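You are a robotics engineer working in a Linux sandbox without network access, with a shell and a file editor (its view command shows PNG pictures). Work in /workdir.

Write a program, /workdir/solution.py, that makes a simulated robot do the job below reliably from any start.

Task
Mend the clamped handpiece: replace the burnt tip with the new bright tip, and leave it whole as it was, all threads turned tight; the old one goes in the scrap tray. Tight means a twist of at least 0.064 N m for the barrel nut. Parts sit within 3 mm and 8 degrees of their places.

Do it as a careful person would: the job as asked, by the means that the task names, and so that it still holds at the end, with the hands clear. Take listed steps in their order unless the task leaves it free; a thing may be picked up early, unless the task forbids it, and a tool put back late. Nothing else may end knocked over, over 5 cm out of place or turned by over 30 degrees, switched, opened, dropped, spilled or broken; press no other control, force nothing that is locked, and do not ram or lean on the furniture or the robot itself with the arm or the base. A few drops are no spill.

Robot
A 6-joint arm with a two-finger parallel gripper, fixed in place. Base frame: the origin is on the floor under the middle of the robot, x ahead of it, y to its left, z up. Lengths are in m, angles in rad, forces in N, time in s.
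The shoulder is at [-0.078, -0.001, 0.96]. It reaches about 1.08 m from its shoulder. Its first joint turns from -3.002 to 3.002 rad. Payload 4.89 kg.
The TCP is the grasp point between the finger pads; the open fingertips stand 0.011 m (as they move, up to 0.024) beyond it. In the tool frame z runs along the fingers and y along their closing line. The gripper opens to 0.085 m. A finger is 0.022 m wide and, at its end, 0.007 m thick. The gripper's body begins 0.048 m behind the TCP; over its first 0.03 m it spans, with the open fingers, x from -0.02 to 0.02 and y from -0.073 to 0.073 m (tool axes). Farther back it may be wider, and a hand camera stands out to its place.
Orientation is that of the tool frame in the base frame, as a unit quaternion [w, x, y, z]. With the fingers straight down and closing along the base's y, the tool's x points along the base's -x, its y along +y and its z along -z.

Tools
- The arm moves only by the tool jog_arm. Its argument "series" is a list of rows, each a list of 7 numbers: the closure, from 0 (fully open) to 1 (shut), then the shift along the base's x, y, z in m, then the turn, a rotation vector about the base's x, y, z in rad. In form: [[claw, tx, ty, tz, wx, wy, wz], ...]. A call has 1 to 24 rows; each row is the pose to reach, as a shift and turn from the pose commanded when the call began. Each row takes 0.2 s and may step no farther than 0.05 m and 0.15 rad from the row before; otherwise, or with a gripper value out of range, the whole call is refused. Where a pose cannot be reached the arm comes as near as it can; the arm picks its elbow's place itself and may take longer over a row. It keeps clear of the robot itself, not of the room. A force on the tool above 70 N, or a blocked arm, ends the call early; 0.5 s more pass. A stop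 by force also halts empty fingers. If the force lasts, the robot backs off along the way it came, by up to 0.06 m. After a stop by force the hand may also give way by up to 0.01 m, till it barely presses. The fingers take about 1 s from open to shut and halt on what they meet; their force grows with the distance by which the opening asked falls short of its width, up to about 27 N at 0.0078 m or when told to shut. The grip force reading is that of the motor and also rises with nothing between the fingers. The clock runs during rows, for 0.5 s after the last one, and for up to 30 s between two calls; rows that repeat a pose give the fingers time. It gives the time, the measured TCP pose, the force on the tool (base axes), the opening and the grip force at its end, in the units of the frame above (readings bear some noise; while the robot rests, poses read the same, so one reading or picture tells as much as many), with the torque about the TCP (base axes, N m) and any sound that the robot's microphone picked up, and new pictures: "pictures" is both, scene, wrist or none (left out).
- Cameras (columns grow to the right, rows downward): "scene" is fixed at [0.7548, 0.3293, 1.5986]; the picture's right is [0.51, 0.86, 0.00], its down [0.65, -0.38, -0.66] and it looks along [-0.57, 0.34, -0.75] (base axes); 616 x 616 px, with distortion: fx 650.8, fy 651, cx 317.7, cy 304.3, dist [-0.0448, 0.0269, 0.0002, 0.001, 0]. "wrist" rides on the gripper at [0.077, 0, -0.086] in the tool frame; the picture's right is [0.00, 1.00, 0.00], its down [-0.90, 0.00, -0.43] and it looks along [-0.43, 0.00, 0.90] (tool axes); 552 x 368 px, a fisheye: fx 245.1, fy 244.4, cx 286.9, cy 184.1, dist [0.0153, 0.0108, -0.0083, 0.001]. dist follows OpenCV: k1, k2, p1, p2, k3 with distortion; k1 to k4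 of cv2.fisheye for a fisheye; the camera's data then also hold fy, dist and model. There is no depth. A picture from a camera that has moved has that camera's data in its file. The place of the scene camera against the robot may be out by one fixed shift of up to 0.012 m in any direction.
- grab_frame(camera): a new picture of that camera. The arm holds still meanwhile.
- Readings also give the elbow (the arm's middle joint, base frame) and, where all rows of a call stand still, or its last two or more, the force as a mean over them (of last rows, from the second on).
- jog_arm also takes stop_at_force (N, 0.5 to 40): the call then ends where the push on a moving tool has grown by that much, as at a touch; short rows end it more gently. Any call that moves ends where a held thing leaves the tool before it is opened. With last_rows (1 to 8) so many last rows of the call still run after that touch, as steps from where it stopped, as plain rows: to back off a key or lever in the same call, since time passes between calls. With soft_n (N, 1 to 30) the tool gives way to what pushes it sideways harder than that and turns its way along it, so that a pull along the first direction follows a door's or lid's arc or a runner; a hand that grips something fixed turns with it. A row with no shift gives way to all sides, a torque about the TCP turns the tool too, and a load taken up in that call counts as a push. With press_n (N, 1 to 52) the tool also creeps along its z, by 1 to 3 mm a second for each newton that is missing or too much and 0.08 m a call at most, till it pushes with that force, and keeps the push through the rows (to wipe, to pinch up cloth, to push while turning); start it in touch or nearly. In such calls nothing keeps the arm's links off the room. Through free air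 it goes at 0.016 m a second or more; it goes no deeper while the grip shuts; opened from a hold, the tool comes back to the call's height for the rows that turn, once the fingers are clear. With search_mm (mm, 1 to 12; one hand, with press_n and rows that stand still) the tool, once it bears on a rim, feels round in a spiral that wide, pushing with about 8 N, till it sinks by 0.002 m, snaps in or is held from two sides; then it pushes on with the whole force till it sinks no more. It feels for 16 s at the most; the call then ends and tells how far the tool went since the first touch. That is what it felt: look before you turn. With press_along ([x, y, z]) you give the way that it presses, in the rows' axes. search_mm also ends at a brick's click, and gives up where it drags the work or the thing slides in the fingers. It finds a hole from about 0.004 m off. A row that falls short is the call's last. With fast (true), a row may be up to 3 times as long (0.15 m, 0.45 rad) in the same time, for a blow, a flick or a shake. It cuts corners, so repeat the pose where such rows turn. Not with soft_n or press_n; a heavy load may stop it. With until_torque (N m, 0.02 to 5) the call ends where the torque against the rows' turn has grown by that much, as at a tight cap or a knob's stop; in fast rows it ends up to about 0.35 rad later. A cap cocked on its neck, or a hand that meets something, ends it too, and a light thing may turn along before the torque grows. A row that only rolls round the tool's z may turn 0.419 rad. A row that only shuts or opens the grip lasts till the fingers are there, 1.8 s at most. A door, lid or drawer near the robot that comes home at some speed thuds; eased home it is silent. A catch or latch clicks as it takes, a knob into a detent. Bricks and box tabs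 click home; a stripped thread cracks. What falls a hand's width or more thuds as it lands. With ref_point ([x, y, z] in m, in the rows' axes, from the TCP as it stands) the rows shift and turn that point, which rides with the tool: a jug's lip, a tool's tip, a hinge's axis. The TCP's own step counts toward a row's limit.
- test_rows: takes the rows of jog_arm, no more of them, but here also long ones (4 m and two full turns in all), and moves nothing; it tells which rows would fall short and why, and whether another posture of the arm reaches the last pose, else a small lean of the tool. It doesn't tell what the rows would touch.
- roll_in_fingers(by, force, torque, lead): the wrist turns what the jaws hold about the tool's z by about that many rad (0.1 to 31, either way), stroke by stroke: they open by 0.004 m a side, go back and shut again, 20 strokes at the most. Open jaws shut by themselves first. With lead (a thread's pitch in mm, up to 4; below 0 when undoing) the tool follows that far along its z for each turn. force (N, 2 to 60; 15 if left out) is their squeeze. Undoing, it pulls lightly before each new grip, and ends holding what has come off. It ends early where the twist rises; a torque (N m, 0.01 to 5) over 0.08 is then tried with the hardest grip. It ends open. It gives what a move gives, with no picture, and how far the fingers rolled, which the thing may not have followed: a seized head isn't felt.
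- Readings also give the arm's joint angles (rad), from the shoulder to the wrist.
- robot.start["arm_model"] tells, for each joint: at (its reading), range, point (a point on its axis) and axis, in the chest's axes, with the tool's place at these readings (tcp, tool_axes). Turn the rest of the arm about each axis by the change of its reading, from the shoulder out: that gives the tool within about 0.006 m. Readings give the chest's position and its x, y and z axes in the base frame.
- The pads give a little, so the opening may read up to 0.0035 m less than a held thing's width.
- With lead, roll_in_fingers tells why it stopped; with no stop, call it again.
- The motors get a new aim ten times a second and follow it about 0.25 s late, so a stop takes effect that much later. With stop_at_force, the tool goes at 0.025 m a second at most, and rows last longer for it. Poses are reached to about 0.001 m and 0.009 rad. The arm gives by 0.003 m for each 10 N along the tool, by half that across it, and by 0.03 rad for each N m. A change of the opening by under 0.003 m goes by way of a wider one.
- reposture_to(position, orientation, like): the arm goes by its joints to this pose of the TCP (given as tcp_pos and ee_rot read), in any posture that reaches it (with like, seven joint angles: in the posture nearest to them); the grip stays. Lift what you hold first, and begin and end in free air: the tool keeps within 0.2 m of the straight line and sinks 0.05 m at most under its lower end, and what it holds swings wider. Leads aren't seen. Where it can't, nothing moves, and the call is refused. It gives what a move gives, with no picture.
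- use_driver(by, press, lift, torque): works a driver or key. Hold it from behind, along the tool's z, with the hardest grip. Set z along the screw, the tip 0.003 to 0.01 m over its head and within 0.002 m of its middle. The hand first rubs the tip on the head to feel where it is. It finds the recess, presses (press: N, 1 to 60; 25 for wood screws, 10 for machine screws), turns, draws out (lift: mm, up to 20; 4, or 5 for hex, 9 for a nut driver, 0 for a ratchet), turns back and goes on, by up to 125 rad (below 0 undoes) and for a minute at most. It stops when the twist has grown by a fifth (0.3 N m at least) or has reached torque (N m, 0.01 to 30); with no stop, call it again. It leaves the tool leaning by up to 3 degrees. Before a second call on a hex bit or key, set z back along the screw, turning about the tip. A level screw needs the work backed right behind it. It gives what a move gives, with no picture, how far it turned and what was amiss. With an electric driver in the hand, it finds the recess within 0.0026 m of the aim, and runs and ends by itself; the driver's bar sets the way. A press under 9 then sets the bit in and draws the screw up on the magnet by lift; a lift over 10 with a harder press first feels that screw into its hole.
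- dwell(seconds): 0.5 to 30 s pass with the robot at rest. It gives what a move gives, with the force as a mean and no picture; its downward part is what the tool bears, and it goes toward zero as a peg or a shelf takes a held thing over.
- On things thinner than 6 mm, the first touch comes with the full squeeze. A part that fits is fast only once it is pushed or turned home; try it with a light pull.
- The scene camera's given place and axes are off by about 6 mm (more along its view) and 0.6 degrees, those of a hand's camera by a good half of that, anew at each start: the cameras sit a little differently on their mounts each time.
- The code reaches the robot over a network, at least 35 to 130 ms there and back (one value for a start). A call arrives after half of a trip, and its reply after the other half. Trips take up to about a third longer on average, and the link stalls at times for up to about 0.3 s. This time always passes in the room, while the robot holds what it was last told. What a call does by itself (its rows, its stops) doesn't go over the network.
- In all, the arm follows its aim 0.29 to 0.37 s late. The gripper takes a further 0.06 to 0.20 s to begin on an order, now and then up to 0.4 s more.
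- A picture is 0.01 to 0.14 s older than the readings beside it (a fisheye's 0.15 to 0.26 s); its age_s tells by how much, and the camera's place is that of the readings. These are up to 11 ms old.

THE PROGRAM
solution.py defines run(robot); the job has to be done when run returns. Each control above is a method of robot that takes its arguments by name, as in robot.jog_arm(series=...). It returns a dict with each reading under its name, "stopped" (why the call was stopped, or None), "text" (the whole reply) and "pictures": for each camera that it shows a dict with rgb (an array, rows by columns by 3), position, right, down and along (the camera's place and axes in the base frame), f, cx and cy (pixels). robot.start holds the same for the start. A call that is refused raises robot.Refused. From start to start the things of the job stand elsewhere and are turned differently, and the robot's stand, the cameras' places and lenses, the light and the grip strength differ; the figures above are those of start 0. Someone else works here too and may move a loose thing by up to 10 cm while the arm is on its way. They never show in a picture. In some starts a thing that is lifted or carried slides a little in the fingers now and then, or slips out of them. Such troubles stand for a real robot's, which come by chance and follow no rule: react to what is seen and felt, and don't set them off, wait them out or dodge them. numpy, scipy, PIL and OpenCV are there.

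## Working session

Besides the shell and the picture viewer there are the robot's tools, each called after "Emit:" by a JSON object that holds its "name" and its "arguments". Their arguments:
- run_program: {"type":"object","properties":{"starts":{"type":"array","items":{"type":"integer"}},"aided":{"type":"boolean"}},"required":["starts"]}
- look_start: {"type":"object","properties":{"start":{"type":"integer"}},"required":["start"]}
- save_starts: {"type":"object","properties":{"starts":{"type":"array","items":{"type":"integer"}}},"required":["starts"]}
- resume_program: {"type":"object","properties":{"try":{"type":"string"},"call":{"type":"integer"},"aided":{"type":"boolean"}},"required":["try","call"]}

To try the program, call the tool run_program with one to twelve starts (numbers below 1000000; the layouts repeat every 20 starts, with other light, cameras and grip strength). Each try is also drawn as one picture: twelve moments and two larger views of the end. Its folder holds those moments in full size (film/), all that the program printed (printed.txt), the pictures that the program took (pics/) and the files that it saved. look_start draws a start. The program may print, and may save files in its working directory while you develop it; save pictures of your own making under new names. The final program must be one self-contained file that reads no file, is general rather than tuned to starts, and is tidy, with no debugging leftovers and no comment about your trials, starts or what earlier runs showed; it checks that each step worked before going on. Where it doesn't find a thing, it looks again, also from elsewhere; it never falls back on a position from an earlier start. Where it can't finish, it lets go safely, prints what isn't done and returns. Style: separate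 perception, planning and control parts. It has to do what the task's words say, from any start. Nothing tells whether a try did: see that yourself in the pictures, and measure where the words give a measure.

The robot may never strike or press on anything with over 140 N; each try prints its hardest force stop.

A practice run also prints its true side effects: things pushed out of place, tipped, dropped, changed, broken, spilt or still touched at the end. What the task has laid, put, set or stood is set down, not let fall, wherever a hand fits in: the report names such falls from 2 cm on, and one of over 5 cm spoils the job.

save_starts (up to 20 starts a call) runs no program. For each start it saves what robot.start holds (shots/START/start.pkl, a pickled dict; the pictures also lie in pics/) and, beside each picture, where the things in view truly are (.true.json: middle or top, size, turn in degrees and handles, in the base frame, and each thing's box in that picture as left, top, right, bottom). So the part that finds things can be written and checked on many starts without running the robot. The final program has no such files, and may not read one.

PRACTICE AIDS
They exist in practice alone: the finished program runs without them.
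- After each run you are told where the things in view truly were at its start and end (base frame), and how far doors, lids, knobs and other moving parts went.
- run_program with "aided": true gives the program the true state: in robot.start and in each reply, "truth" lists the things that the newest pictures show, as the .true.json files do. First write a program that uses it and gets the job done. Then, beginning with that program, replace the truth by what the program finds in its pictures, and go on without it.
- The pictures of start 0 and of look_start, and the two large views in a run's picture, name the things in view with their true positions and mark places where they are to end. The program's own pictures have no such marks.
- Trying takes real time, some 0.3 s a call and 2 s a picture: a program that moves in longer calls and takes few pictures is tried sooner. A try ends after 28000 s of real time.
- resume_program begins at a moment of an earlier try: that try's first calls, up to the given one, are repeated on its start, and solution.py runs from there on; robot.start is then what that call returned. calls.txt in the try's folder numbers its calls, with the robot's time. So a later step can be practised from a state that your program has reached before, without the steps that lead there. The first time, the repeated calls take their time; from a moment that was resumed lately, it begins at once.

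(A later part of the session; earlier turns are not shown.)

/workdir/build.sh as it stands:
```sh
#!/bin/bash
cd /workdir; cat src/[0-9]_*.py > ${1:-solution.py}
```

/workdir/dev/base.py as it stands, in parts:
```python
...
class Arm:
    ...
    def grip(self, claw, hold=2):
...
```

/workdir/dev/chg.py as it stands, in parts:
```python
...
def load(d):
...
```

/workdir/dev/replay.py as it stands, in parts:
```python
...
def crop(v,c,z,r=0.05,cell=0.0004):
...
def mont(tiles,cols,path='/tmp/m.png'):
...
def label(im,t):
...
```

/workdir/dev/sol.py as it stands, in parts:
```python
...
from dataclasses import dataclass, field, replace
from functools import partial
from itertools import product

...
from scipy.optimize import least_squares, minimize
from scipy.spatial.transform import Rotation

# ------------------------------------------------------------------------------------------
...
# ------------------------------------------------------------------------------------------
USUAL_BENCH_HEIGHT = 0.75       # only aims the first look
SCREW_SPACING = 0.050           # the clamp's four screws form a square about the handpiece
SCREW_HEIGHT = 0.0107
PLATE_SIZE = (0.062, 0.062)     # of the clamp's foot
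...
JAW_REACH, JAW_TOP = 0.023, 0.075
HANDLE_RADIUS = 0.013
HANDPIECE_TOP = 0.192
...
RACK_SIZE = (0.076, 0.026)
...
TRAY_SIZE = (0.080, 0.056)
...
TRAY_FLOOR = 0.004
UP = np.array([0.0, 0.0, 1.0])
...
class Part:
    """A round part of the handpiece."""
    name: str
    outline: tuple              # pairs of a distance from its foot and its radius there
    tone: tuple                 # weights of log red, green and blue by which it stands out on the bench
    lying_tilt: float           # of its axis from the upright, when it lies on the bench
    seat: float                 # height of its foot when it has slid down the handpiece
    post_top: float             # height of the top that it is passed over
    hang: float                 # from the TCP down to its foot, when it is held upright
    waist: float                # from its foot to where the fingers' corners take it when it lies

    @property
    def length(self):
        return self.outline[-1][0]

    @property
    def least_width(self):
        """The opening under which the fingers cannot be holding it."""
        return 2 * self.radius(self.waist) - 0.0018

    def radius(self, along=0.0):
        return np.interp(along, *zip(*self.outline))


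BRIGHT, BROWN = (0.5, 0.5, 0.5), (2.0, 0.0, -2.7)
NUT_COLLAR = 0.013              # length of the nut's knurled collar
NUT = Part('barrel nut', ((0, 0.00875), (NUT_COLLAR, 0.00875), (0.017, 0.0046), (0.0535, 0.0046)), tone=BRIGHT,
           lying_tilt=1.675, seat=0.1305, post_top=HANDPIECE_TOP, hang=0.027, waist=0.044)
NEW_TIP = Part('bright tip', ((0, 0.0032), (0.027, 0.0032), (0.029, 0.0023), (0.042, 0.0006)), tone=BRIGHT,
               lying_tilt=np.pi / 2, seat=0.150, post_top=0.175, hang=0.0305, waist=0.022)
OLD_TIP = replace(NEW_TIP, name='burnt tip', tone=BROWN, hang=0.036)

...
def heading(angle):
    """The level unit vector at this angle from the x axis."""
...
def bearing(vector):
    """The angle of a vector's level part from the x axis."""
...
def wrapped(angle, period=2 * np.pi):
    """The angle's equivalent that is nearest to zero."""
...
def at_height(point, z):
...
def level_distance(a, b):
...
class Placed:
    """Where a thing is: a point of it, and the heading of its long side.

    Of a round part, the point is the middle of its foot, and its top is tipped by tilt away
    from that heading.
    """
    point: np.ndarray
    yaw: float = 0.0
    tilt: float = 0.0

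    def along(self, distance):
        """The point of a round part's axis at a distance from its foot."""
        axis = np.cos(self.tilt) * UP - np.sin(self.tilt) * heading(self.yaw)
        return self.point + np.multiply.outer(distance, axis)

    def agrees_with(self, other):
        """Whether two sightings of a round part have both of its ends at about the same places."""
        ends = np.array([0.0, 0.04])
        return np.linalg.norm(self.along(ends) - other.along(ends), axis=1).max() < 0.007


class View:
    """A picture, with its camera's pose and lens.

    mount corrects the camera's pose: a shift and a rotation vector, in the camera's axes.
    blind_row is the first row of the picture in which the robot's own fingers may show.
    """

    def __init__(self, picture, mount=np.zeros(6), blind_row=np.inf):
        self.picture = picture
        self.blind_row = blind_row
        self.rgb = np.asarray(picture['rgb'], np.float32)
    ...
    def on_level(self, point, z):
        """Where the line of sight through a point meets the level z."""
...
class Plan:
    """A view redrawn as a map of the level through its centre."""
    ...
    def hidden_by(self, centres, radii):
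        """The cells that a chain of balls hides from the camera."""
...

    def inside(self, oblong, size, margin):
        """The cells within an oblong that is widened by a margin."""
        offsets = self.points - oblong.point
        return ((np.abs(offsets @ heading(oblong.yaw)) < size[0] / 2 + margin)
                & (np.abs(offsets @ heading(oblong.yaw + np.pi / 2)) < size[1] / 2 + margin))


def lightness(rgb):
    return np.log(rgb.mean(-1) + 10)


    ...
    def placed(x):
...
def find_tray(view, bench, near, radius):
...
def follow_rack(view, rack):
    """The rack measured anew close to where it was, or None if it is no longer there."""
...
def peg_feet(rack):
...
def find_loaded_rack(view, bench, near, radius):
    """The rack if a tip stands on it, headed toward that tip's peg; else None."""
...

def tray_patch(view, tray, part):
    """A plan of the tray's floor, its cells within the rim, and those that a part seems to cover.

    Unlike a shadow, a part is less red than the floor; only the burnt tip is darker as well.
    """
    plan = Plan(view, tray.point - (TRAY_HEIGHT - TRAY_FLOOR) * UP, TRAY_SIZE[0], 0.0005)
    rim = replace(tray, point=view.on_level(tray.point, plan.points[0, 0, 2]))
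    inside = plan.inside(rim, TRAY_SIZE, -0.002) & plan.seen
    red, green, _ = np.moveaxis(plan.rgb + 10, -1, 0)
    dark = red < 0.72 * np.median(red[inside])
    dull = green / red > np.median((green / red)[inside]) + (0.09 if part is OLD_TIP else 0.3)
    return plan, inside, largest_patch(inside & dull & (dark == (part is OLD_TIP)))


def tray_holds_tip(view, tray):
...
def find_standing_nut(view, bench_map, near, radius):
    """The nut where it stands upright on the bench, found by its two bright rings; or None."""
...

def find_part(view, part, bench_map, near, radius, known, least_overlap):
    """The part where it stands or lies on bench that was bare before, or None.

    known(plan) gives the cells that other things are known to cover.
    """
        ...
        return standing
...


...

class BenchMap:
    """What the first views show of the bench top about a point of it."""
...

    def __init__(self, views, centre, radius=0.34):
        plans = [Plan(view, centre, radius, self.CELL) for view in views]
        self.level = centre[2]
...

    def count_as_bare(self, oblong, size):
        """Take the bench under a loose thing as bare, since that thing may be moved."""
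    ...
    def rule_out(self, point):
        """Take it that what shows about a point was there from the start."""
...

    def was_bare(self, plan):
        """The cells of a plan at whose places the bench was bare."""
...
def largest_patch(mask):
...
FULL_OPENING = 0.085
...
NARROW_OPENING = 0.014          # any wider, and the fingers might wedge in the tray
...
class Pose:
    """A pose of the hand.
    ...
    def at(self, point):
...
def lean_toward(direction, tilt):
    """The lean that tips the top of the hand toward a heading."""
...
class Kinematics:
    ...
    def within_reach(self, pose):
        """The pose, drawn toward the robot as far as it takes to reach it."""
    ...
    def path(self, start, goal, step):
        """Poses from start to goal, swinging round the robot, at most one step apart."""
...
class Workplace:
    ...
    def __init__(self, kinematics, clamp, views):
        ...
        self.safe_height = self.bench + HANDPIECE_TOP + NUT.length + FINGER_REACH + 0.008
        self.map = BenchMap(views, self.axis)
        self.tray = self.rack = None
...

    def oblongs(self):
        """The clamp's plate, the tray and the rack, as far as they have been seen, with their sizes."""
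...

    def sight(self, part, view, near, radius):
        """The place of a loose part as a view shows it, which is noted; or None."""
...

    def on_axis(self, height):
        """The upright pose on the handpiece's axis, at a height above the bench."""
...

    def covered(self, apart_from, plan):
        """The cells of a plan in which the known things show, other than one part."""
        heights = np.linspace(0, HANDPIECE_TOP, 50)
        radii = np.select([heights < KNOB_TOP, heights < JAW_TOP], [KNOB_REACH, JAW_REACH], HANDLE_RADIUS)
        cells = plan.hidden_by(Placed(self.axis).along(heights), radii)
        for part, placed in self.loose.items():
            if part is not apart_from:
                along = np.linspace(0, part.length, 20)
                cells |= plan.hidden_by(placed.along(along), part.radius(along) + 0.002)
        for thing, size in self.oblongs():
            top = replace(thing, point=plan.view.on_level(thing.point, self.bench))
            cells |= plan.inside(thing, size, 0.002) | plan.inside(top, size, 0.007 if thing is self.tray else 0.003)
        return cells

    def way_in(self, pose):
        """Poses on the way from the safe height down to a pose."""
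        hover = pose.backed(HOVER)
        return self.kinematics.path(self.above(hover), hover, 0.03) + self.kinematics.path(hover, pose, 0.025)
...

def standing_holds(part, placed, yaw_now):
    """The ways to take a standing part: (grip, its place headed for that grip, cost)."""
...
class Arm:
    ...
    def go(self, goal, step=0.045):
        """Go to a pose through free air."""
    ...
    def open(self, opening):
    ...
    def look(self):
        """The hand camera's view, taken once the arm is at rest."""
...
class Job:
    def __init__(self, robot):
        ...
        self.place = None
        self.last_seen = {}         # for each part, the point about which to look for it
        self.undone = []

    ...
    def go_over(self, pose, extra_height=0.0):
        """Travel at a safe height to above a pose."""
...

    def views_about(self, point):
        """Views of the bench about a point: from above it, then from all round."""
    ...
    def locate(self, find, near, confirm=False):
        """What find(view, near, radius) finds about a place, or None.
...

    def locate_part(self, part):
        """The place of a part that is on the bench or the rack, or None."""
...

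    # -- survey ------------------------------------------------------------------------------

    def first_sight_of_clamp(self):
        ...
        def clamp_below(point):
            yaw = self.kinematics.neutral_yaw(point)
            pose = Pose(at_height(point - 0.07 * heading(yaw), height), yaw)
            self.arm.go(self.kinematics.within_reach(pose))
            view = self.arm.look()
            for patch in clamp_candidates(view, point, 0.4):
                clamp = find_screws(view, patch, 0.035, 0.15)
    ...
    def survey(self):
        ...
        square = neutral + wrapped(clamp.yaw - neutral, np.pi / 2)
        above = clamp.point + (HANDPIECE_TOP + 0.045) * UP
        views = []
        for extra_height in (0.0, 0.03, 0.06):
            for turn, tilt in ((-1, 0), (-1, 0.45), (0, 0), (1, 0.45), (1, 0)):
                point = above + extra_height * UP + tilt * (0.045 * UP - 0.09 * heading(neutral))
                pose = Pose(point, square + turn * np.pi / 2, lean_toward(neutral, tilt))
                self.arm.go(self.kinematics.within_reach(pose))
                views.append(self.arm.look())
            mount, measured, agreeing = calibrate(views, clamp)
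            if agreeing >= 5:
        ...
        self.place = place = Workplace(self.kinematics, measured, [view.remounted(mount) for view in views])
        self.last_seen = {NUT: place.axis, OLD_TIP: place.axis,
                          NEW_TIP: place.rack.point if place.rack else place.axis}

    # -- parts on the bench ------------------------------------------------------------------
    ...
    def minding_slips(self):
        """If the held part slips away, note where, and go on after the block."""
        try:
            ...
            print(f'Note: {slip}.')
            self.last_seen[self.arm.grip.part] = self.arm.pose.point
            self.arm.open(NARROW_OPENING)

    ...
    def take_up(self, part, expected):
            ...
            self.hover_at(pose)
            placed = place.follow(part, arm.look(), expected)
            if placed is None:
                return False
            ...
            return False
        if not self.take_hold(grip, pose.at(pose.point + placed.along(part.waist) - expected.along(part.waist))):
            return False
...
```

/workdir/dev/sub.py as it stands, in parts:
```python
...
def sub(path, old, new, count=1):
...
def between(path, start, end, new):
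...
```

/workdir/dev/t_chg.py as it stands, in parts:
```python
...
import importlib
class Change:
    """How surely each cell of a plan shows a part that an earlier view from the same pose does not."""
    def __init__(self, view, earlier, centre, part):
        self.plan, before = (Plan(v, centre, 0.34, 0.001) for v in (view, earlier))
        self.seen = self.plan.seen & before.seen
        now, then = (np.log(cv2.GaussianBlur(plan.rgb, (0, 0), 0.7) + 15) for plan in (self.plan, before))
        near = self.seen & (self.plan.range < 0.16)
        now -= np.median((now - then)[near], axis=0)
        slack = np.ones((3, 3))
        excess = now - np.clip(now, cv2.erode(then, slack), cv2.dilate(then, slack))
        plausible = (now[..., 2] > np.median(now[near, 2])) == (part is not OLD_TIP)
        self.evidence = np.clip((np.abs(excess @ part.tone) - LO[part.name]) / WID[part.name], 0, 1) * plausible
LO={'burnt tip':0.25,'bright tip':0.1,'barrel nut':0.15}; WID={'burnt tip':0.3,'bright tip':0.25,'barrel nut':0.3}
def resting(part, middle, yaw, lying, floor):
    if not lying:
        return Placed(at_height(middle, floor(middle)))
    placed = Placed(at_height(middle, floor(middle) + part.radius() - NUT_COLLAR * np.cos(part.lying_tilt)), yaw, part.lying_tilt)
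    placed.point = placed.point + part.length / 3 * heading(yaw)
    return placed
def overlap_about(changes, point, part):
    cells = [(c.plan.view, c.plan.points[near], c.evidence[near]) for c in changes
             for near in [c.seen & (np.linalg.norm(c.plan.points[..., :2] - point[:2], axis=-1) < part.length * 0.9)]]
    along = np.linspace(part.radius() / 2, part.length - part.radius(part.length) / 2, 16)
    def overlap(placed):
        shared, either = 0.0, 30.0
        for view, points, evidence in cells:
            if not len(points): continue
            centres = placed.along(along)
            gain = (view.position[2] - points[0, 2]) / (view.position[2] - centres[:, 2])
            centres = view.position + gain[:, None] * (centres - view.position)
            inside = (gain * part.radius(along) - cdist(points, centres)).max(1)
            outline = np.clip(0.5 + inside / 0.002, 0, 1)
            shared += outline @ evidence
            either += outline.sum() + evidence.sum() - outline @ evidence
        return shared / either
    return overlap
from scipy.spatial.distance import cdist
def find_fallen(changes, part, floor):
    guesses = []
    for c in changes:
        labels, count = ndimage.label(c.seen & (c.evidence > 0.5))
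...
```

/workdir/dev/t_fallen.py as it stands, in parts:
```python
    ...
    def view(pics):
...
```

```bash
cd /workdir && cat > dev/t_flip.py <<'E'
import sys; sys.path.insert(0,'dev')
import t_chg
from t_chg import *
def work2(d):
    place,refs,sets=load(d); out=[]
    peg=Placed(peg_feet(place.rack)[0])
    def floor(p):
        for thing,size in place.oblongs():
            o=at_height(p,thing.point[2])-thing.point
            if abs(o@heading(thing.yaw))<size[0]/2 and abs(o@heading(thing.yaw+np.pi/2))<size[1]/2:
                return place.bench+TRAY_FLOOR if thing is place.tray else thing.point[2]
        return place.bench
    known={}
    for part,views,T in sets:
        q=part
        ch=[Change(v,r,place.axis+0.003*UP,q) for v,r in zip(views,refs)]
        for c in ch:
            h=np.linspace(0,HANDPIECE_TOP,50)
            c.seen&=~c.plan.hidden_by(Placed(place.axis).along(h),np.where(h<JAW_TOP,JAW_REACH,HANDLE_RADIUS))
            for k,pl in [*known.items(),(NEW_TIP,peg)]:
                if k is OLD_TIP and level_distance(pl.point,place.tray.point)<0.04: continue
                a=np.linspace(0,k.length,20); c.seen&=~c.plan.hidden_by(pl.along(a),k.radius(a)+0.003)
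        s,f=find_fallen(ch,q,floor)
        if f is not None and s>0.2: known[part]=f
        if f is None or not f.tilt or part is NUT: continue
        t=T[part.name]
        m=f.along(part.length/2)
        row=[]
        for v in views:
            im=crop(v,m,m[2],0.03,0.0003)
            for a,col in ((-0.004,(0,255,0)),(part.length+0.004,(255,0,255))):
                p=(f.along(a)-m)[:2]/0.0003+100
                cv2.circle(im,(int(p[0]),int(p[1])),2,col,-1)
            row.append(label(im,f"{d[-2:]} {part.name[:3]} {round(np.degrees(wrapped(f.yaw-np.radians(t['yaw']-90))))} {s:.2f}"))
        out+=row
    return out
if __name__=='__main__':
    with Pool(2) as p: R=p.map(work2,sys.argv[1:])
    T=[t for r in R for t in r]
    print(len(T)//5)
    mont(T[:40],10,'/tmp/m.png'); 
    if len(T)>40: mont(T[40:],10,'/tmp/m2.png')
E
./build.sh dev/sol.py; time python dev/t_flip.py runs/037_*
```

```text
10
real	1m26.762s
user	2m15.742s
sys	0m19.223s
```

View /tmp/m.png

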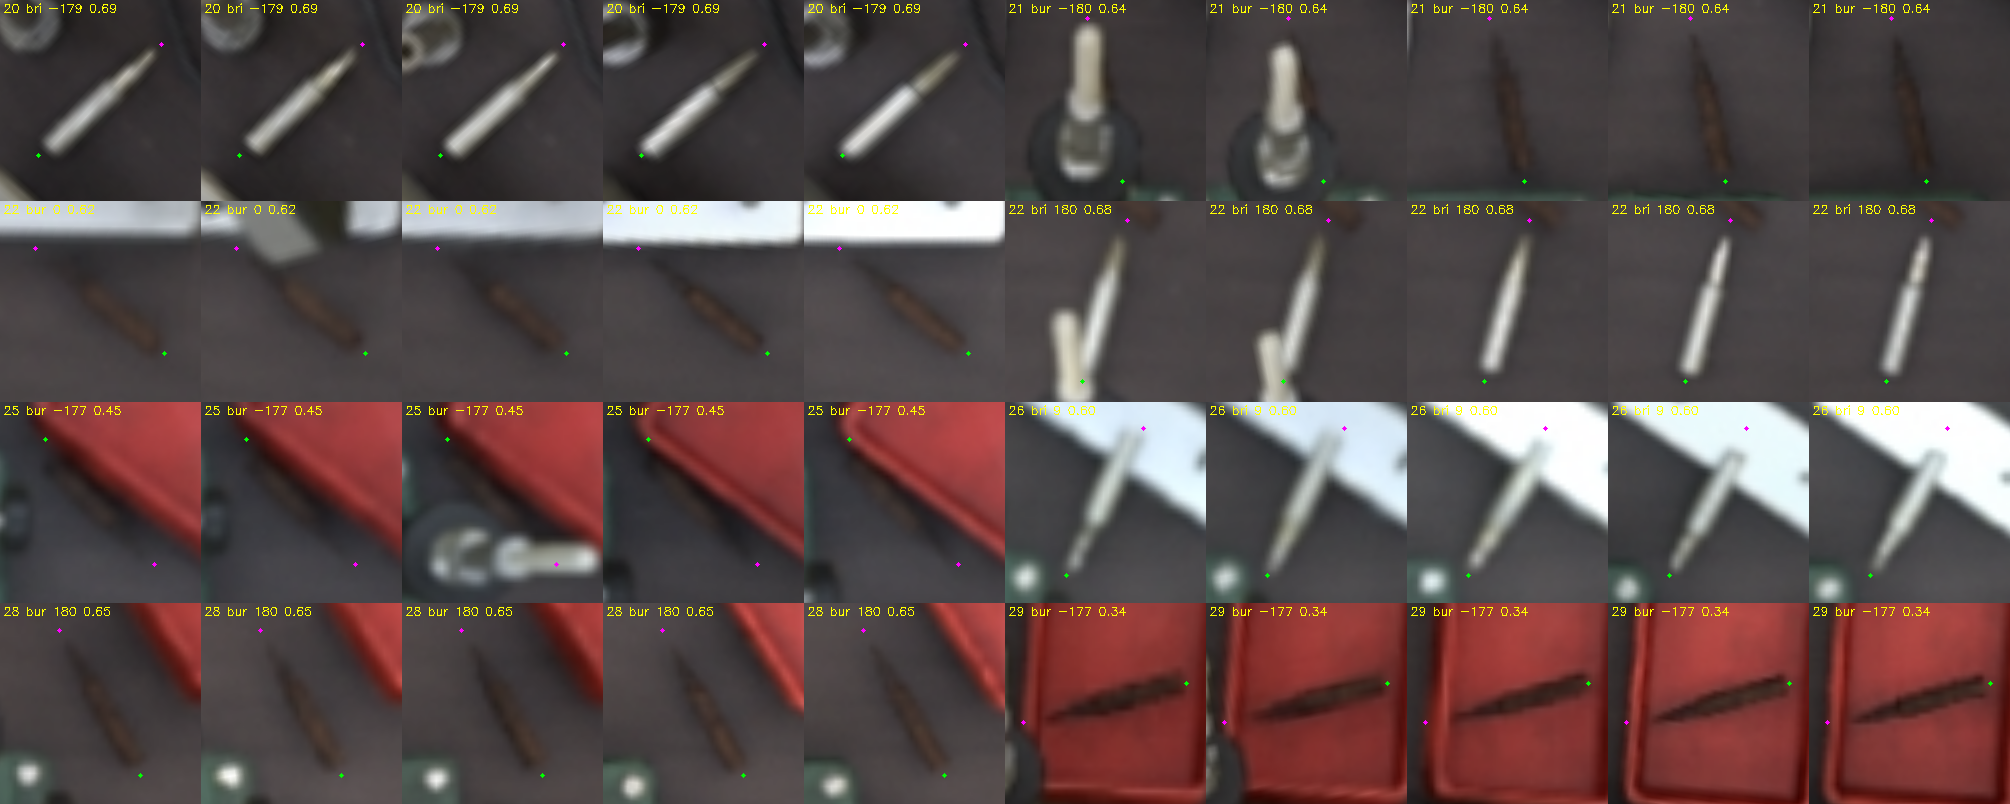

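View /tmp/m2.png

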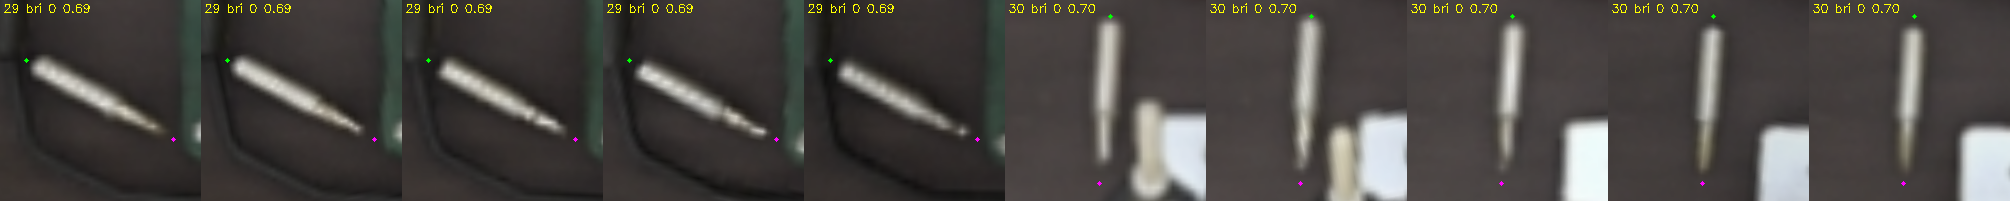

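```bash
cd /workdir && cat dev/sub.py && grep -n "def tray_holds_tip" -A16 src_v035/1_perception.py && cat dev/inject.py
```

```text
H='/workdir/src/0_head.py'; P='/workdir/src/1_perception.py'; L='/workdir/src/2_planning.py'; C='/workdir/src/3_control.py'; J='/workdir/src/4_job.py'
def sub(path, old, new, count=1):
    s=open(path).read(); assert s.count(old)>=1, (path, old)
    open(path,'w').write(s.replace(old,new) if count==0 else s.replace(old,new,count))
def between(path, start, end, new):
    s=open(path).read(); i=s.index(start); j=s.index(end,i)
    open(path,'w').write(s[:i]+new+s[j:])
344:def tray_holds_tip(view, tray):
345-    """Whether the tray shows a patch that is darker than its floor but, unlike a shadow, less red."""
346-    plan = Plan(view, tray.point, TRAY_SIZE[0], 0.0005)
347-    inside = plan.inside(tray, TRAY_SIZE, -0.003) & plan.seen
348-    red, green, _ = np.moveaxis(plan.rgb + 10, -1, 0)
349-    dark = red < 0.72 * np.median(red[inside])
350-    dull = green / red > np.median((green / red)[inside]) + 0.09
351-    return largest_patch(inside & dark & dull).sum() * plan.cell ** 2 > np.pi * OLD_TIP.radius() ** 2
352-
353-
354-def find_standing_nut(view, bench_map, near, radius):
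355-    """The nut where it stands upright on the bench, found by its two bright rings; or None."""
356-    def ring_contrast(centre, reach, cell, inner, outer):
357-        plan = Plan(view, centre, reach + 0.015, cell)
358-        light = plan.filled(lightness(plan.rgb))
359-        ring = ring_mean(light, cell, inner, outer)
360-        rest = [ring_mean(light, cell, 0, inner - 0.001), ring_mean(light, cell, outer + 0.0008, outer + 0.0025)]

# ---- practice drops (development only) ----
def _drop(job, how, rng):
    arm, place = job.arm, job.place
    grip = arm.grip
    if how == 'lying':
        for _ in range(200):
            spots = place.free_spots()
            spot = spots[rng.integers(len(spots))]
            pose = grip.pose(Placed(spot + 0.012 * UP, rng.uniform(0, 7), 0.8 * rng.choice([-1, 1])))
            if (job.kinematics.can_take(pose) and job.kinematics.can_take(pose.backed(HOVER))
                    and place.room(pose, place.columns(spot), 0.04) > 0.015):
                break
        job.hover_at(pose); arm.approach(pose)
    elif how == 'moving':
        job.rise()
        near_axis = level_distance(arm.pose.point, place.axis) < 0.02
        target = (place.tray.point if grip.part is OLD_TIP else place.free_spots()[0]) if near_axis else place.axis
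        path = job.kinematics.path(arm.pose, place.above(Pose(target, arm.pose.yaw + rng.uniform(-0.7, 0.7))), 0.03)
        path = path[:20]
        now = arm.pose; k = rng.integers(0, max(1, len(path) - 1))
        path += [path[-1]] * 3
        rows = [[1.0 if i < k else 0.6, *(q.point - now.point), *(q.rotation * now.rotation.inv()).as_rotvec()] for i, q in enumerate(path)]
        arm.reading = arm.robot.jog_arm(series=np.array(rows).tolist())
    elif how == 'axis':
        job.go_over(place.on_axis(0)); arm.settle(place.above(place.on_axis(0)))
    else:
        target = place.tray.point if grip.part is OLD_TIP else place.rack.point if grip.part is NEW_TIP else place.free_spots()[0]
        share = rng.uniform(0.3, 1.0) if grip.part is not OLD_TIP else rng.uniform(0.3, 0.6)
        job.go_over(Pose(place.axis + share * (target - place.axis), arm.pose.yaw))
    print('INJECT', grip.part.name, how, np.round(arm.pose.point - place.axis, 3), 'after call', job.arm.robot.n)
    arm.open(0.03)
    if how == 'lying':
        job.withdraw(); job.rise()
    arm.closure = 1.0; arm.jog([arm.pose] * 3); arm.grip = grip
def _hook(name, plan):
    original = getattr(Job, name)
    def hooked(self, *args):
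        how = plan.pop(self.arm.grip.part.name, None)
        if how:
            rng = np.random.default_rng(int(abs(self.place.axis[0]) * 1e6) + len(plan))
            _drop(self, how if isinstance(how, str) else how[rng.integers(len(how))], rng)
        return original(self, *args)
    setattr(Job, name, hooked)
```

```bash
cd /workdir && cat > /tmp/e1.py <<'E'
import sys; sys.path.insert(0,'dev')
from sub import *
# ---- head
sub(H,"from functools import partial\n","from functools import partial\n")
sub(H,"from scipy.spatial.transform import Rotation\n","from scipy.spatial.distance import cdist\nfrom scipy.spatial.transform import Rotation\n")
sub(H,"USUAL_BENCH_HEIGHT = 0.75       # only aims the first look\n","USUAL_BENCH_HEIGHT = 0.75       # only aims the first look\nWORK_RADIUS = 0.34              # of the bench that is mapped about the handpiece\n")
sub(H,"    tone: tuple                 # weights of log red, green and blue by which it stands out on the bench\n",
      "    tones: tuple                # sets of weights of log red, green and blue by which it stands out\n")
sub(H,"BRIGHT, BROWN = (0.5, 0.5, 0.5), (2.0, 0.0, -2.7)\n","BRIGHT = ((2.2, 2.2, 2.2),)\nBROWN = ((5.8, 0.0, -7.8), (3.0, -3.0, 0.0))    # against the bench, and against the tray\n")
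sub(H,"tone=BRIGHT","tones=BRIGHT",0); sub(H,"tone=BROWN","tones=BROWN")
# ---- perception
between(P,"def tray_patch(","def find_standing_nut(",'''def tray_holds_tip(view, tray):
    """Whether the tray shows a patch that is darker than its floor but, unlike a shadow, less red."""
    plan = Plan(view, tray.point, TRAY_SIZE[0], 0.0005)
    inside = plan.inside(tray, TRAY_SIZE, -0.002) & plan.seen
    red, green, _ = np.moveaxis(plan.rgb + 10, -1, 0)
    dark = red < 0.72 * np.median(red[inside])
    dull = green / red > np.median((green / red)[inside]) + 0.09
    return largest_patch(inside & dark & dull).sum() * plan.cell ** 2 > np.pi * OLD_TIP.radius() ** 2


''')
between(P,"def find_part(","class BenchMap:",'''class Change:
    """A map of how surely a view shows a part where an earlier view from the same pose does not.

    covered(plan) gives the cells in which other things are known to show.
    """

    def __init__(self, view, earlier, centre, part, covered):
        self.plan, before = (Plan(one, centre, WORK_RADIUS, 0.001) for one in (view, earlier))
        self.usable = self.plan.seen & before.seen & ~covered(self.plan)
        now, then = (np.log(cv2.GaussianBlur(plan.rgb, (0, 0), 0.7) + 15) for plan in (self.plan, before))
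        near = self.usable & (self.plan.range < 0.16)
        now -= np.median((now - then)[near], axis=0)
        slack = np.ones((3, 3))
        excess = now - np.clip(now, cv2.erode(then, slack), cv2.dilate(then, slack))
        bluer_than_bench = now[..., 2] > np.median(now[near, 2])
        strength = np.abs(excess @ np.transpose(part.tones)).max(-1)
        self.evidence = np.clip(strength - 0.6, 0, 1) * (bluer_than_bench == (part.tones is BRIGHT))

    def patches(self, part):
        """The points of each of the largest changed patches that are of about the part's size."""
        labels, _ = ndimage.label(self.usable & (self.evidence > 0.5))
        areas = np.bincount(labels.ravel()) * self.plan.cell ** 2
        fitting = np.flatnonzero((areas > part.radius() ** 2) & (areas < 5 * part.length * part.radius()))
        return [self.plan.points[labels == label] for label in fitting[np.argsort(-areas[fitting])][:5]]

    def about(self, point, radius):
        """The camera's place, and the points and the evidence of the usable cells about a point."""
        near = self.usable & (np.linalg.norm(self.plan.points[..., :2] - point[:2], axis=-1) < radius)
        return self.plan.view.position, self.plan.points[near], self.evidence[near]


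def overlap(part, placed, extracts):
    """How well the outline of a part at a place overlaps the evidence in extracts of changes."""
    along = np.linspace(part.radius() / 2, part.length - part.radius(part.length) / 2, 16)
    centres = placed.along(along)
    shared, either = 0.0, 30.0
    for eye, points, evidence in extracts:
        if len(points):
            gain = (eye[2] - points[0, 2]) / (eye[2] - centres[:, 2])
            depth = (gain * part.radius(along) - cdist(points, eye + gain[:, None] * (centres - eye))).max(1)
            outline = np.clip(0.5 + depth / 0.002, 0, 1)
            shared += outline @ evidence
            either += outline.sum() + evidence.sum() - outline @ evidence
    return shared / either


def resting(part, x, floor):
    """The place of a part that stands at (x, y), or lies about (x, y, yaw); floor gives the level there."""
    if len(x) == 2:
        return Placed(at_height(x, floor(x)))
    middle = at_height(x, floor(x) + part.radius() - NUT_COLLAR * np.cos(part.lying_tilt))
    return Placed(middle + part.length / 3 * heading(x[2]), x[2], part.lying_tilt)


def find_fallen(changes, part, floor):
    """The place at which the part, standing or lying, best explains some changes; or None."""
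    def misfit(x, extracts):
        return -overlap(part, resting(part, x, floor), extracts)

    guesses = []
    for change in changes:
        for points in change.patches(part):
            middle = points.mean(0)
            yaw = bearing(np.linalg.svd(points - middle, full_matrices=False)[2][0])
            foot = change.plan.view.on_level(middle, floor(middle) + part.length / 2.5)
            extracts = [one.about(middle, 0.9 * part.length) for one in changes]
            guesses += [(np.array(x), extracts) for x in (foot[:2], (*middle[:2], yaw), (*middle[:2], yaw + np.pi))]
    best = (-0.25, None)
    for x, extracts in sorted(guesses, key=lambda guess: misfit(*guess))[:6]:
        simplex = np.vstack([x, x + np.diag([0.003, 0.003, 0.15][:len(x)])])
        fit = minimize(misfit, x, (extracts,), 'Nelder-Mead', options={'initial_simplex': simplex, 'maxfev': 60})
        best = min(best, (fit.fun, resting(part, fit.x, floor)), key=lambda entry: entry[0])
    return best[1]


''')
sub(P,"    def __init__(self, views, centre, radius=0.34):\n        plans = [Plan(view, centre, radius, self.CELL) for view in views]",
      "    def __init__(self, views, centre):\n        plans = [Plan(view, centre, WORK_RADIUS, self.CELL) for view in views]")
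between(P,"    def inside(self, oblong, size, margin):","def lightness(",'''    def inside(self, oblong, size, margin):
        """The cells within an oblong that is widened by a margin."""
        return oblong.contains(self.points, np.add(size, 2 * margin))


''')
sub(P,"    def agrees_with(self, other):",'''    def contains(self, points, size):
        """Whether points lie over an oblong of this size that has its middle here."""
        offsets = np.asarray(points)[..., :2] - self.point[:2]
        return ((np.abs(offsets @ heading(self.yaw)[:2]) < size[0] / 2)
                & (np.abs(offsets @ heading(self.yaw + np.pi / 2)[:2]) < size[1] / 2))

    def agrees_with(self, other):''')
E
python /tmp/e1.py; grep -n "agrees_with\|local_median\|rule_out" src/*.py
```

```text
src/1_perception.py:26:    def agrees_with(self, other):
src/1_perception.py:149:def local_median(tone, cell):
src/1_perception.py:473:    def rule_out(self, point):
src/1_perception.py:502:    plain = light < local_median(light, plan.cell) + 0.13
src/2_planning.py:272:            self.map.rule_out(point)
src/4_job.py:186:            if placed.agrees_with(expected):
```

```bash
cd /workdir && cat > /tmp/e2.py <<'E'
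import sys; sys.path.insert(0,'dev')
from sub import *
between(P,"\n    def agrees_with(self, other):","\n\nclass View:",'')
sub(P,'''    Of a round part, the point is the middle of its foot, and its top is tipped by tilt away
    from that heading.
    """
    point: np.ndarray
    yaw: float = 0.0
    tilt: float = 0.0
''','''    Of a round part, the point is the middle of its foot, and its top is tipped by tilt away
    from that heading; fallen tells that it was found by comparing views, not by its own look.
    """
    point: np.ndarray
    yaw: float = 0.0
    tilt: float = 0.0
    fallen: bool = False
''')
sub(P,"return Placed(at_height(x, floor(x)))","return Placed(at_height(x, floor(x)), fallen=True)")
sub(P,"x[2], part.lying_tilt)\n","x[2], part.lying_tilt, fallen=True)\n")
between(P,"    def rule_out(self, point):","    def was_bare(",'')
# ---- planning
between(L,"        self.map = BenchMap(views, self.axis)","    def oblongs(self):",'''        self.first_views = views
        self.map = BenchMap(views, self.axis)
        self.tray = self.rack = None
        for view in reversed(views):
            self.tray = self.tray or find_tray(view, self.bench, self.axis, 0.25)
            self.rack = self.rack or find_loaded_rack(view, self.bench, self.axis, 0.25)
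        self.first_tray, self.first_rack = self.tray, self.rack
        for thing, size in self.oblongs():
            if thing is not self.clamp:
                self.map.count_as_bare(thing, size)
        self.loose = {}             # the places of the parts that are on the bench or the rack
        self.misses = []            # the points at which a part was seen but not got
        self.false_leads = []       # the points at which that happened twice
        self.note_on_rack(self.rack)

''')
between(L,"    def sight(self, part, view, near, radius):","    def on_axis(",'''    def floor(self, point):
        """The level on which a part would rest at a point."""
        for thing, size in self.oblongs():
            if thing.contains(point, size):
                return self.bench + TRAY_FLOOR if thing is self.tray else thing.point[2]
        return self.bench

    def sight(self, part, view, near, radius):
        """The place of the nut upright on the bench, or of the bright tip on its peg; or None."""
        if part is NUT:
            return self.note(NUT, find_standing_nut(view, self.map, near, radius))
        return self.note_on_rack(find_loaded_rack(view, self.bench, near, radius))

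    def follow(self, part, view, placed):
        """The same, measured anew close to where it was."""
        if part is NUT:
            return self.sight(NUT, view, placed.point, 0.015)
        return self.note_on_rack(follow_rack(view, self.rack))

    def sight_fallen(self, part, views):
        """The place of a part however it came to rest, or None. The views repeat the last of the first ones."""
        changes = [Change(view, earlier, self.axis + NEW_TIP.radius() * UP, part, partial(self.covered, part))
                   for view, earlier in zip(views, self.first_views[-len(views):])]
        return self.note(part, find_fallen(changes, part, self.floor))

    def note_on_rack(self, rack):
        self.rack = rack or self.rack
        return rack and self.note(NEW_TIP, Placed(peg_feet(rack)[0]))

    def note(self, part, placed):
        """Keep a sighting and return it, unless there is none or it is a false lead."""
        if placed is None or is_near(placed.along(part.length / 2), self.false_leads):
            return None
        self.loose[part] = placed
        return placed

    def note_miss(self, part):
        """Give up a sighting that came to nothing; the second time at one point, for good."""
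        point = self.loose.pop(part).along(part.length / 2)
        (self.false_leads if is_near(point, self.misses) else self.misses).append(point)

''')
between(L,"    def covered(self, apart_from, plan):","    def way_in(",'''    def covered(self, apart_from, plan):
        """The cells of a plan in which things other than one part may have changed since the first views."""
        heights = np.linspace(0, HANDPIECE_TOP, 50)
        radii = np.where(heights < JAW_TOP, JAW_REACH, HANDLE_RADIUS)
        cells = plan.hidden_by(Placed(self.axis).along(heights), radii)
        cells |= plan.hidden_by(self.false_leads, [0.02] * len(self.false_leads))
        others = [(part, placed) for part, placed in self.loose.items() if part is not apart_from]
        others += [(NEW_TIP, Placed(peg_feet(rack)[0])) for rack in (self.first_rack, self.rack) if rack]
        for part, placed in others:
            along = np.linspace(0, part.length, 20)
            cells |= plan.hidden_by(placed.along(along), part.radius(along) + 0.003)
        for first, last, size in (self.first_tray, self.tray, TRAY_SIZE), (self.first_rack, self.rack, RACK_SIZE):
            if first and level_distance(first.point, last.point) > 0.004:
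                cells |= plan.inside(first, size, 0.006) | plan.inside(last, size, 0.006)
        return cells

''')
sub(L,"def standing_holds(",'''def is_near(point, others):
    return any(level_distance(point, other) < 0.006 for other in others)


def standing_holds(''')
# ---- job
sub(J,"        self.last_seen = {}         # for each part, the point about which to look for it\n",
"""        self.survey_poses = []      # from which the first views of the bench were taken
        self.last_seen = {}         # for each part, the point about which to look for it
        self.slipped = {OLD_TIP}    # the parts that, if they are loose, are likely to have fallen
""")
between(J,"    def locate_part(self, part):","    # -- survey",'''    def locate_standing(self, part):
        """The place of the nut upright on the bench, or of the bright tip on its peg; or None."""
        return None if part is OLD_TIP else self.locate(partial(self.place.sight, part), self.last_seen[part])

    def locate_fallen(self, part):
        """The place of a part as it shows when the first views of the bench are taken again, or None."""
        self.go_over(self.survey_poses[0])
        self.arm.open(FULL_OPENING)
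        return self.place.sight_fallen(part, self.views_from(self.survey_poses))

    def locate_part(self, part):
        """The place of a loose part, or None."""
        if part in self.slipped:
            return self.locate_fallen(part) or self.locate_standing(part)
        return self.locate_standing(part) or self.locate_fallen(part)

''')
sub(J,"    def views_about(self, point):",'''    def views_from(self, poses):
        """A view from each of some poses that lie close together, above everything."""
        views = []
        for pose in poses:
            self.arm.go(self.kinematics.within_reach(pose))
            views.append(self.arm.look())
        return views

    def views_about(self, point):''')
between(J,"        above = clamp.point + (HANDPIECE_TOP + 0.045) * UP","            mount, measured, agreeing",'''        views = []
        for extra_height in (0.0, 0.03, 0.06):
            above = clamp.point + (HANDPIECE_TOP + 0.045 + extra_height) * UP
            self.survey_poses = [Pose(above + tilt * (0.045 * UP - 0.09 * heading(neutral)),
                                      square + turn * np.pi / 2, lean_toward(neutral, tilt))
                                 for turn, tilt in ((-1, 0), (-1, 0.45), (0, 0), (1, 0.45), (1, 0))]
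            views += self.views_from(self.survey_poses)
''')
sub(J,'''        self.last_seen = {NUT: place.axis, OLD_TIP: place.axis,
                          NEW_TIP: place.rack.point if place.rack else place.axis}
''','''        self.last_seen = {NUT: place.axis, NEW_TIP: place.rack.point if place.rack else place.axis}
''')
sub(J,'''            pose = Pose(at_height(point - 0.07 * heading(yaw), height), yaw)
            self.arm.go(self.kinematics.within_reach(pose))
            view = self.arm.look()
''','''            view, = self.views_from([Pose(at_height(point - 0.07 * heading(yaw), height), yaw)])
''')
sub(J,'"""A view from each of some poses that lie close together, above everything."""','"""A view from each of some poses that are above everything."""')
sub(J,'''        """If the held part slips away, note where, and go on after the block."""''','''        """If the held part slips away, note that, and go on after the block."""''')
sub(J,"            self.last_seen[self.arm.grip.part] = self.arm.pose.point\n            self.arm.open(NARROW_OPENING)","            self.slipped.add(self.arm.grip.part)\n            self.arm.open(NARROW_OPENING)")
sub(J,"            placed = place.follow(part, arm.look(), expected)\n","            placed = expected if expected.fallen else place.follow(part, arm.look(), expected)\n")
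sub(J,"if placed.agrees_with(expected):","if is_near(placed.point, [expected.point]):")
sub(J,"pose.at(pose.point + placed.along(part.waist) - expected.along(part.waist))","pose.at(pose.point + placed.point - expected.point)")
E
python /tmp/e2.py; grep -n "last_seen" src/*.py; ./build.sh dev/sol.py; cat > dev/t_chg2.py <<'E'
import sys; sys.path.insert(0,'dev')
from chg import *
from multiprocessing import Pool
def work(d):
    place,refs,sets=load(d); out=[]
    for part,views,T in sets:
      if part is NEW_TIP: place.loose.pop(NEW_TIP,None)
      for q in ((NEW_TIP,) if part is OLD_TIP else (OLD_TIP,) if part is NUT else ())[:0]+(part,)+((NEW_TIP,) if part is OLD_TIP else (OLD_TIP,) if part is NUT else ()):
        t0=time.time(); keep=dict(place.loose)
        ch=[Change(v,r,place.axis+0.0032*UP,q,partial(place.covered,q)) for v,r in zip(views,refs)]
        f=find_fallen(ch,q,place.floor)
        s=overlap(q,f,[c.about(f.along(q.length/2),0.9*q.length) for c in ch]) if f else 0
        t=T.get(q.name) if q is part else None
        if q is part and f is not None: place.loose[part]=f
        if t is None or t['centre'][2]>0.85: out.append((q.name,'absent' if q is not part else 'unseen',d[5:],round(s,2),f and np.round(f.point-place.axis,3))); continue
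        e=f and (f.along(q.length/2)-t['centre'])*1000
        dy=f and f.tilt and round(np.degrees(wrapped(f.yaw-np.radians(t['yaw']-90),np.pi)))
        out.append((q.name,f"tilt {t['tilt']:3d}",d[5:],f"z {t['foot_top_z'][0]-place.bench:.3f} d {level_distance(t['centre'],place.axis):.3f}",'tray' if place.tray.contains(t['centre'],TRAY_SIZE) else '',round(s,2),f and round(f.tilt,1),e,dy,f'{time.time()-t0:.0f}s'))
    return out
if __name__=='__main__':
    with Pool(2) as p: R=p.map(work,sys.argv[1:])
    for o in sorted([o for r in R for o in r],key=lambda o:o[:2]):
        if o[1]!='absent' or o[3]: print(*o)
E
sed -i 's/^best = (-0.25/&/' dev/sol.py; sed -i 's/best = (-0.25, None)/best = (-0.1, None)/' dev/sol.py; time python dev/t_chg2.py runs/037_*
```

```text
src/4_job.py:17:        self.last_seen = {}         # for each part, the point about which to look for it
src/4_job.py:101:        return None if part is OLD_TIP else self.locate(partial(self.place.sight, part), self.last_seen[part])
src/4_job.py:162:        self.last_seen = {NUT: place.axis, NEW_TIP: place.rack.point if place.rack else place.axis}
src/4_job.py:232:        self.last_seen[arm.grip.part] = pose.point
src/4_job.py:296:                self.last_seen[grip.part] = self.place.axis
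barrel nut tilt   0 037_start20 z -0.000 d 0.113  0.38 0.0 [-1.6 -0.1  0.2] 0.0 7s
barrel nut tilt   0 037_start21 z -0.000 d 0.104  0.53 0.0 [ 2.4 -1.2 -0.2] 0.0 4s
barrel nut tilt   0 037_start22 z -0.000 d 0.170  0.59 0.0 [ 3.2 -0.3  0.1] 0.0 5s
barrel nut tilt   0 037_start23 z -0.000 d 0.107  0.64 0.0 [-0.6 -1.9  0.1] 0.0 4s
barrel nut tilt   0 037_start25 z 0.000 d 0.196  0.41 0.0 [ 3.   0.9 -0.3] 0.0 6s
barrel nut tilt   0 037_start26 z 0.000 d 0.050  0.65 0.0 [-0.2  0.1 -0.7] 0.0 4s
barrel nut tilt   0 037_start27 z -0.000 d 0.075  0.61 0.0 [-0.2 -0.4 -0.2] 0.0 4s
barrel nut tilt   0 037_start28 z 0.000 d 0.169  0.45 0.0 [ 3.6  0.5 -0.5] 0.0 5s
barrel nut tilt   0 037_start29 z -0.000 d 0.164  0.44 0.0 [ 3.1 -0.2  0.2] 0.0 5s
barrel nut tilt   0 037_start30 z 0.001 d 0.118  0.61 0.0 [-0.7 -1.7 -0.9] 0.0 4s
barrel nut tilt   0 037_start31 z 0.001 d 0.120  0.57 0.0 [ 1.8 -1.5 -1.7] 0.0 5s
barrel nut tilt  96 037_start24 z -0.768 d 0.440  0 None None None 3s
bright tip absent 037_start20 0.14 [-0.   0.2  0. ]
bright tip absent 037_start24 0.17 [0.  0.1 0. ]
bright tip absent 037_start27 0.1 [-0.   0.2  0. ]
bright tip tilt   0 037_start21 z -0.000 d 0.070  0.48 0.0 [-0.2  0.6  0.1] 0.0 3s
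bright tip tilt   0 037_start25 z 0.000 d 0.041  0.5 0.0 [-0.5 -0.2 -0. ] 0.0 3s
bright tip tilt   0 037_start27 z -0.000 d 0.041  0.53 0.0 [-0.2  0.4  0.1] 0.0 4s
bright tip tilt   0 037_start28 z 0.000 d 0.132  0.41 0.0 [-0.5  0.7 -0.3] 0.0 4s
bright tip tilt   0 037_start31 z 0.001 d 0.092  0.41 0.0 [-0.6  0.5 -1.4] 0.0 3s
bright tip tilt  89 037_start20 z -0.001 d 0.092  0.69 1.6 [-0.3 -0.3  0.6] 1 5s
bright tip tilt  89 037_start22 z -0.001 d 0.085  0.71 1.6 [-0.  -0.9  0.5] 0 3s
bright tip tilt  90 037_start29 z -0.001 d 0.058  0.7 1.6 [-0.6  0.2  0.6] 0 5s
bright tip tilt  90 037_start30 z -0.000 d 0.085  0.71 1.6 [ 0.2 -0.6 -0.4] 0 3s
bright tip tilt 110 037_start26 z -0.003 d 0.068  0.61 1.6 [ 1.8 -1.7 -4.2] 9 5s
burnt tip tilt   0 037_start20 z -0.000 d 0.057  0.68 0.0 [ 0.3 -0.3  0.4] 0.0 3s
burnt tip tilt   0 037_start23 z -0.000 d 0.115  0.58 0.0 [0.3 0.4 0.3] 0.0 3s
burnt tip tilt   0 037_start24 z 0.004 d 0.077 tray 0.24 0.0 [-0.1  0.7 -0.1] 0.0 3s
burnt tip tilt   0 037_start26 z 0.004 d 0.098 tray 0.22 0.0 [-0.1  1.6 -0.4] 0.0 4s
burnt tip tilt   0 037_start27 z 0.004 d 0.104 tray 0.26 0.0 [-0.7  1.4  0.1] 0.0 4s
burnt tip tilt   0 037_start30 z 0.001 d 0.049  0.48 0.0 [ 0.2  0.4 -0.6] 0.0 4s
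burnt tip tilt   0 037_start31 z 0.019 d 0.051 tray 0.36 0.0 [  0.7  -0.7 -15.4] 0.0 3s
burnt tip tilt  89 037_start21 z -0.001 d 0.060  0.65 1.6 [ 0.  -0.5  0.3] 0 3s
burnt tip tilt  89 037_start25 z -0.001 d 0.062  0.45 1.6 [ 1.  -2.   0.2] 2 4s
burnt tip tilt  89 037_start29 z 0.003 d 0.075 tray 0.42 1.6 [-2.3  0.5  0.6] 2 4s
burnt tip tilt  90 037_start22 z -0.001 d 0.122  0.62 1.6 [-0.3 -0.4  0.5] 1 3s
burnt tip tilt  90 037_start28 z -0.001 d 0.067  0.65 1.6 [-0.5 -0.5 -0.1] 0 5s
real	1m59.002s
user	3m19.664s
sys	0m21.005s
```

```bash
cd /workdir && cat > dev/t_ev.py <<'E'
import sys; sys.path.insert(0,'dev')
from chg import *
tiles=[]
for s,k in ((24,1),(26,1),(27,1),(22,0),(28,0)):
    place,refs,sets=load(f'runs/037_start{s}'); part,views,T=sets[k]
    c0=np.array(T[part.name]['centre'])
    for v,r in zip(views,refs):
        c=Change(v,r,place.axis+0.0032*UP,part,partial(place.covered,part))
        i,j=np.unravel_index(np.argmin(np.linalg.norm(c.plan.points[...,:2]-v.on_level(c0,place.bench)[:2],axis=-1)),c.usable.shape)
        sl=(slice(i-30,i+30),slice(j-30,j+30))
        a=np.uint8(np.clip(c.plan.rgb[sl]*1.3,0,255)); b=np.uint8(c.evidence[sl]*255*c.usable[sl])[...,None].repeat(3,-1)
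        tiles.append(cv2.resize(np.hstack([a,b]),None,fx=3,fy=3,interpolation=cv2.INTER_NEAREST))
mont(tiles,5)
E
python dev/t_ev.py
```

```text
(no output)
```

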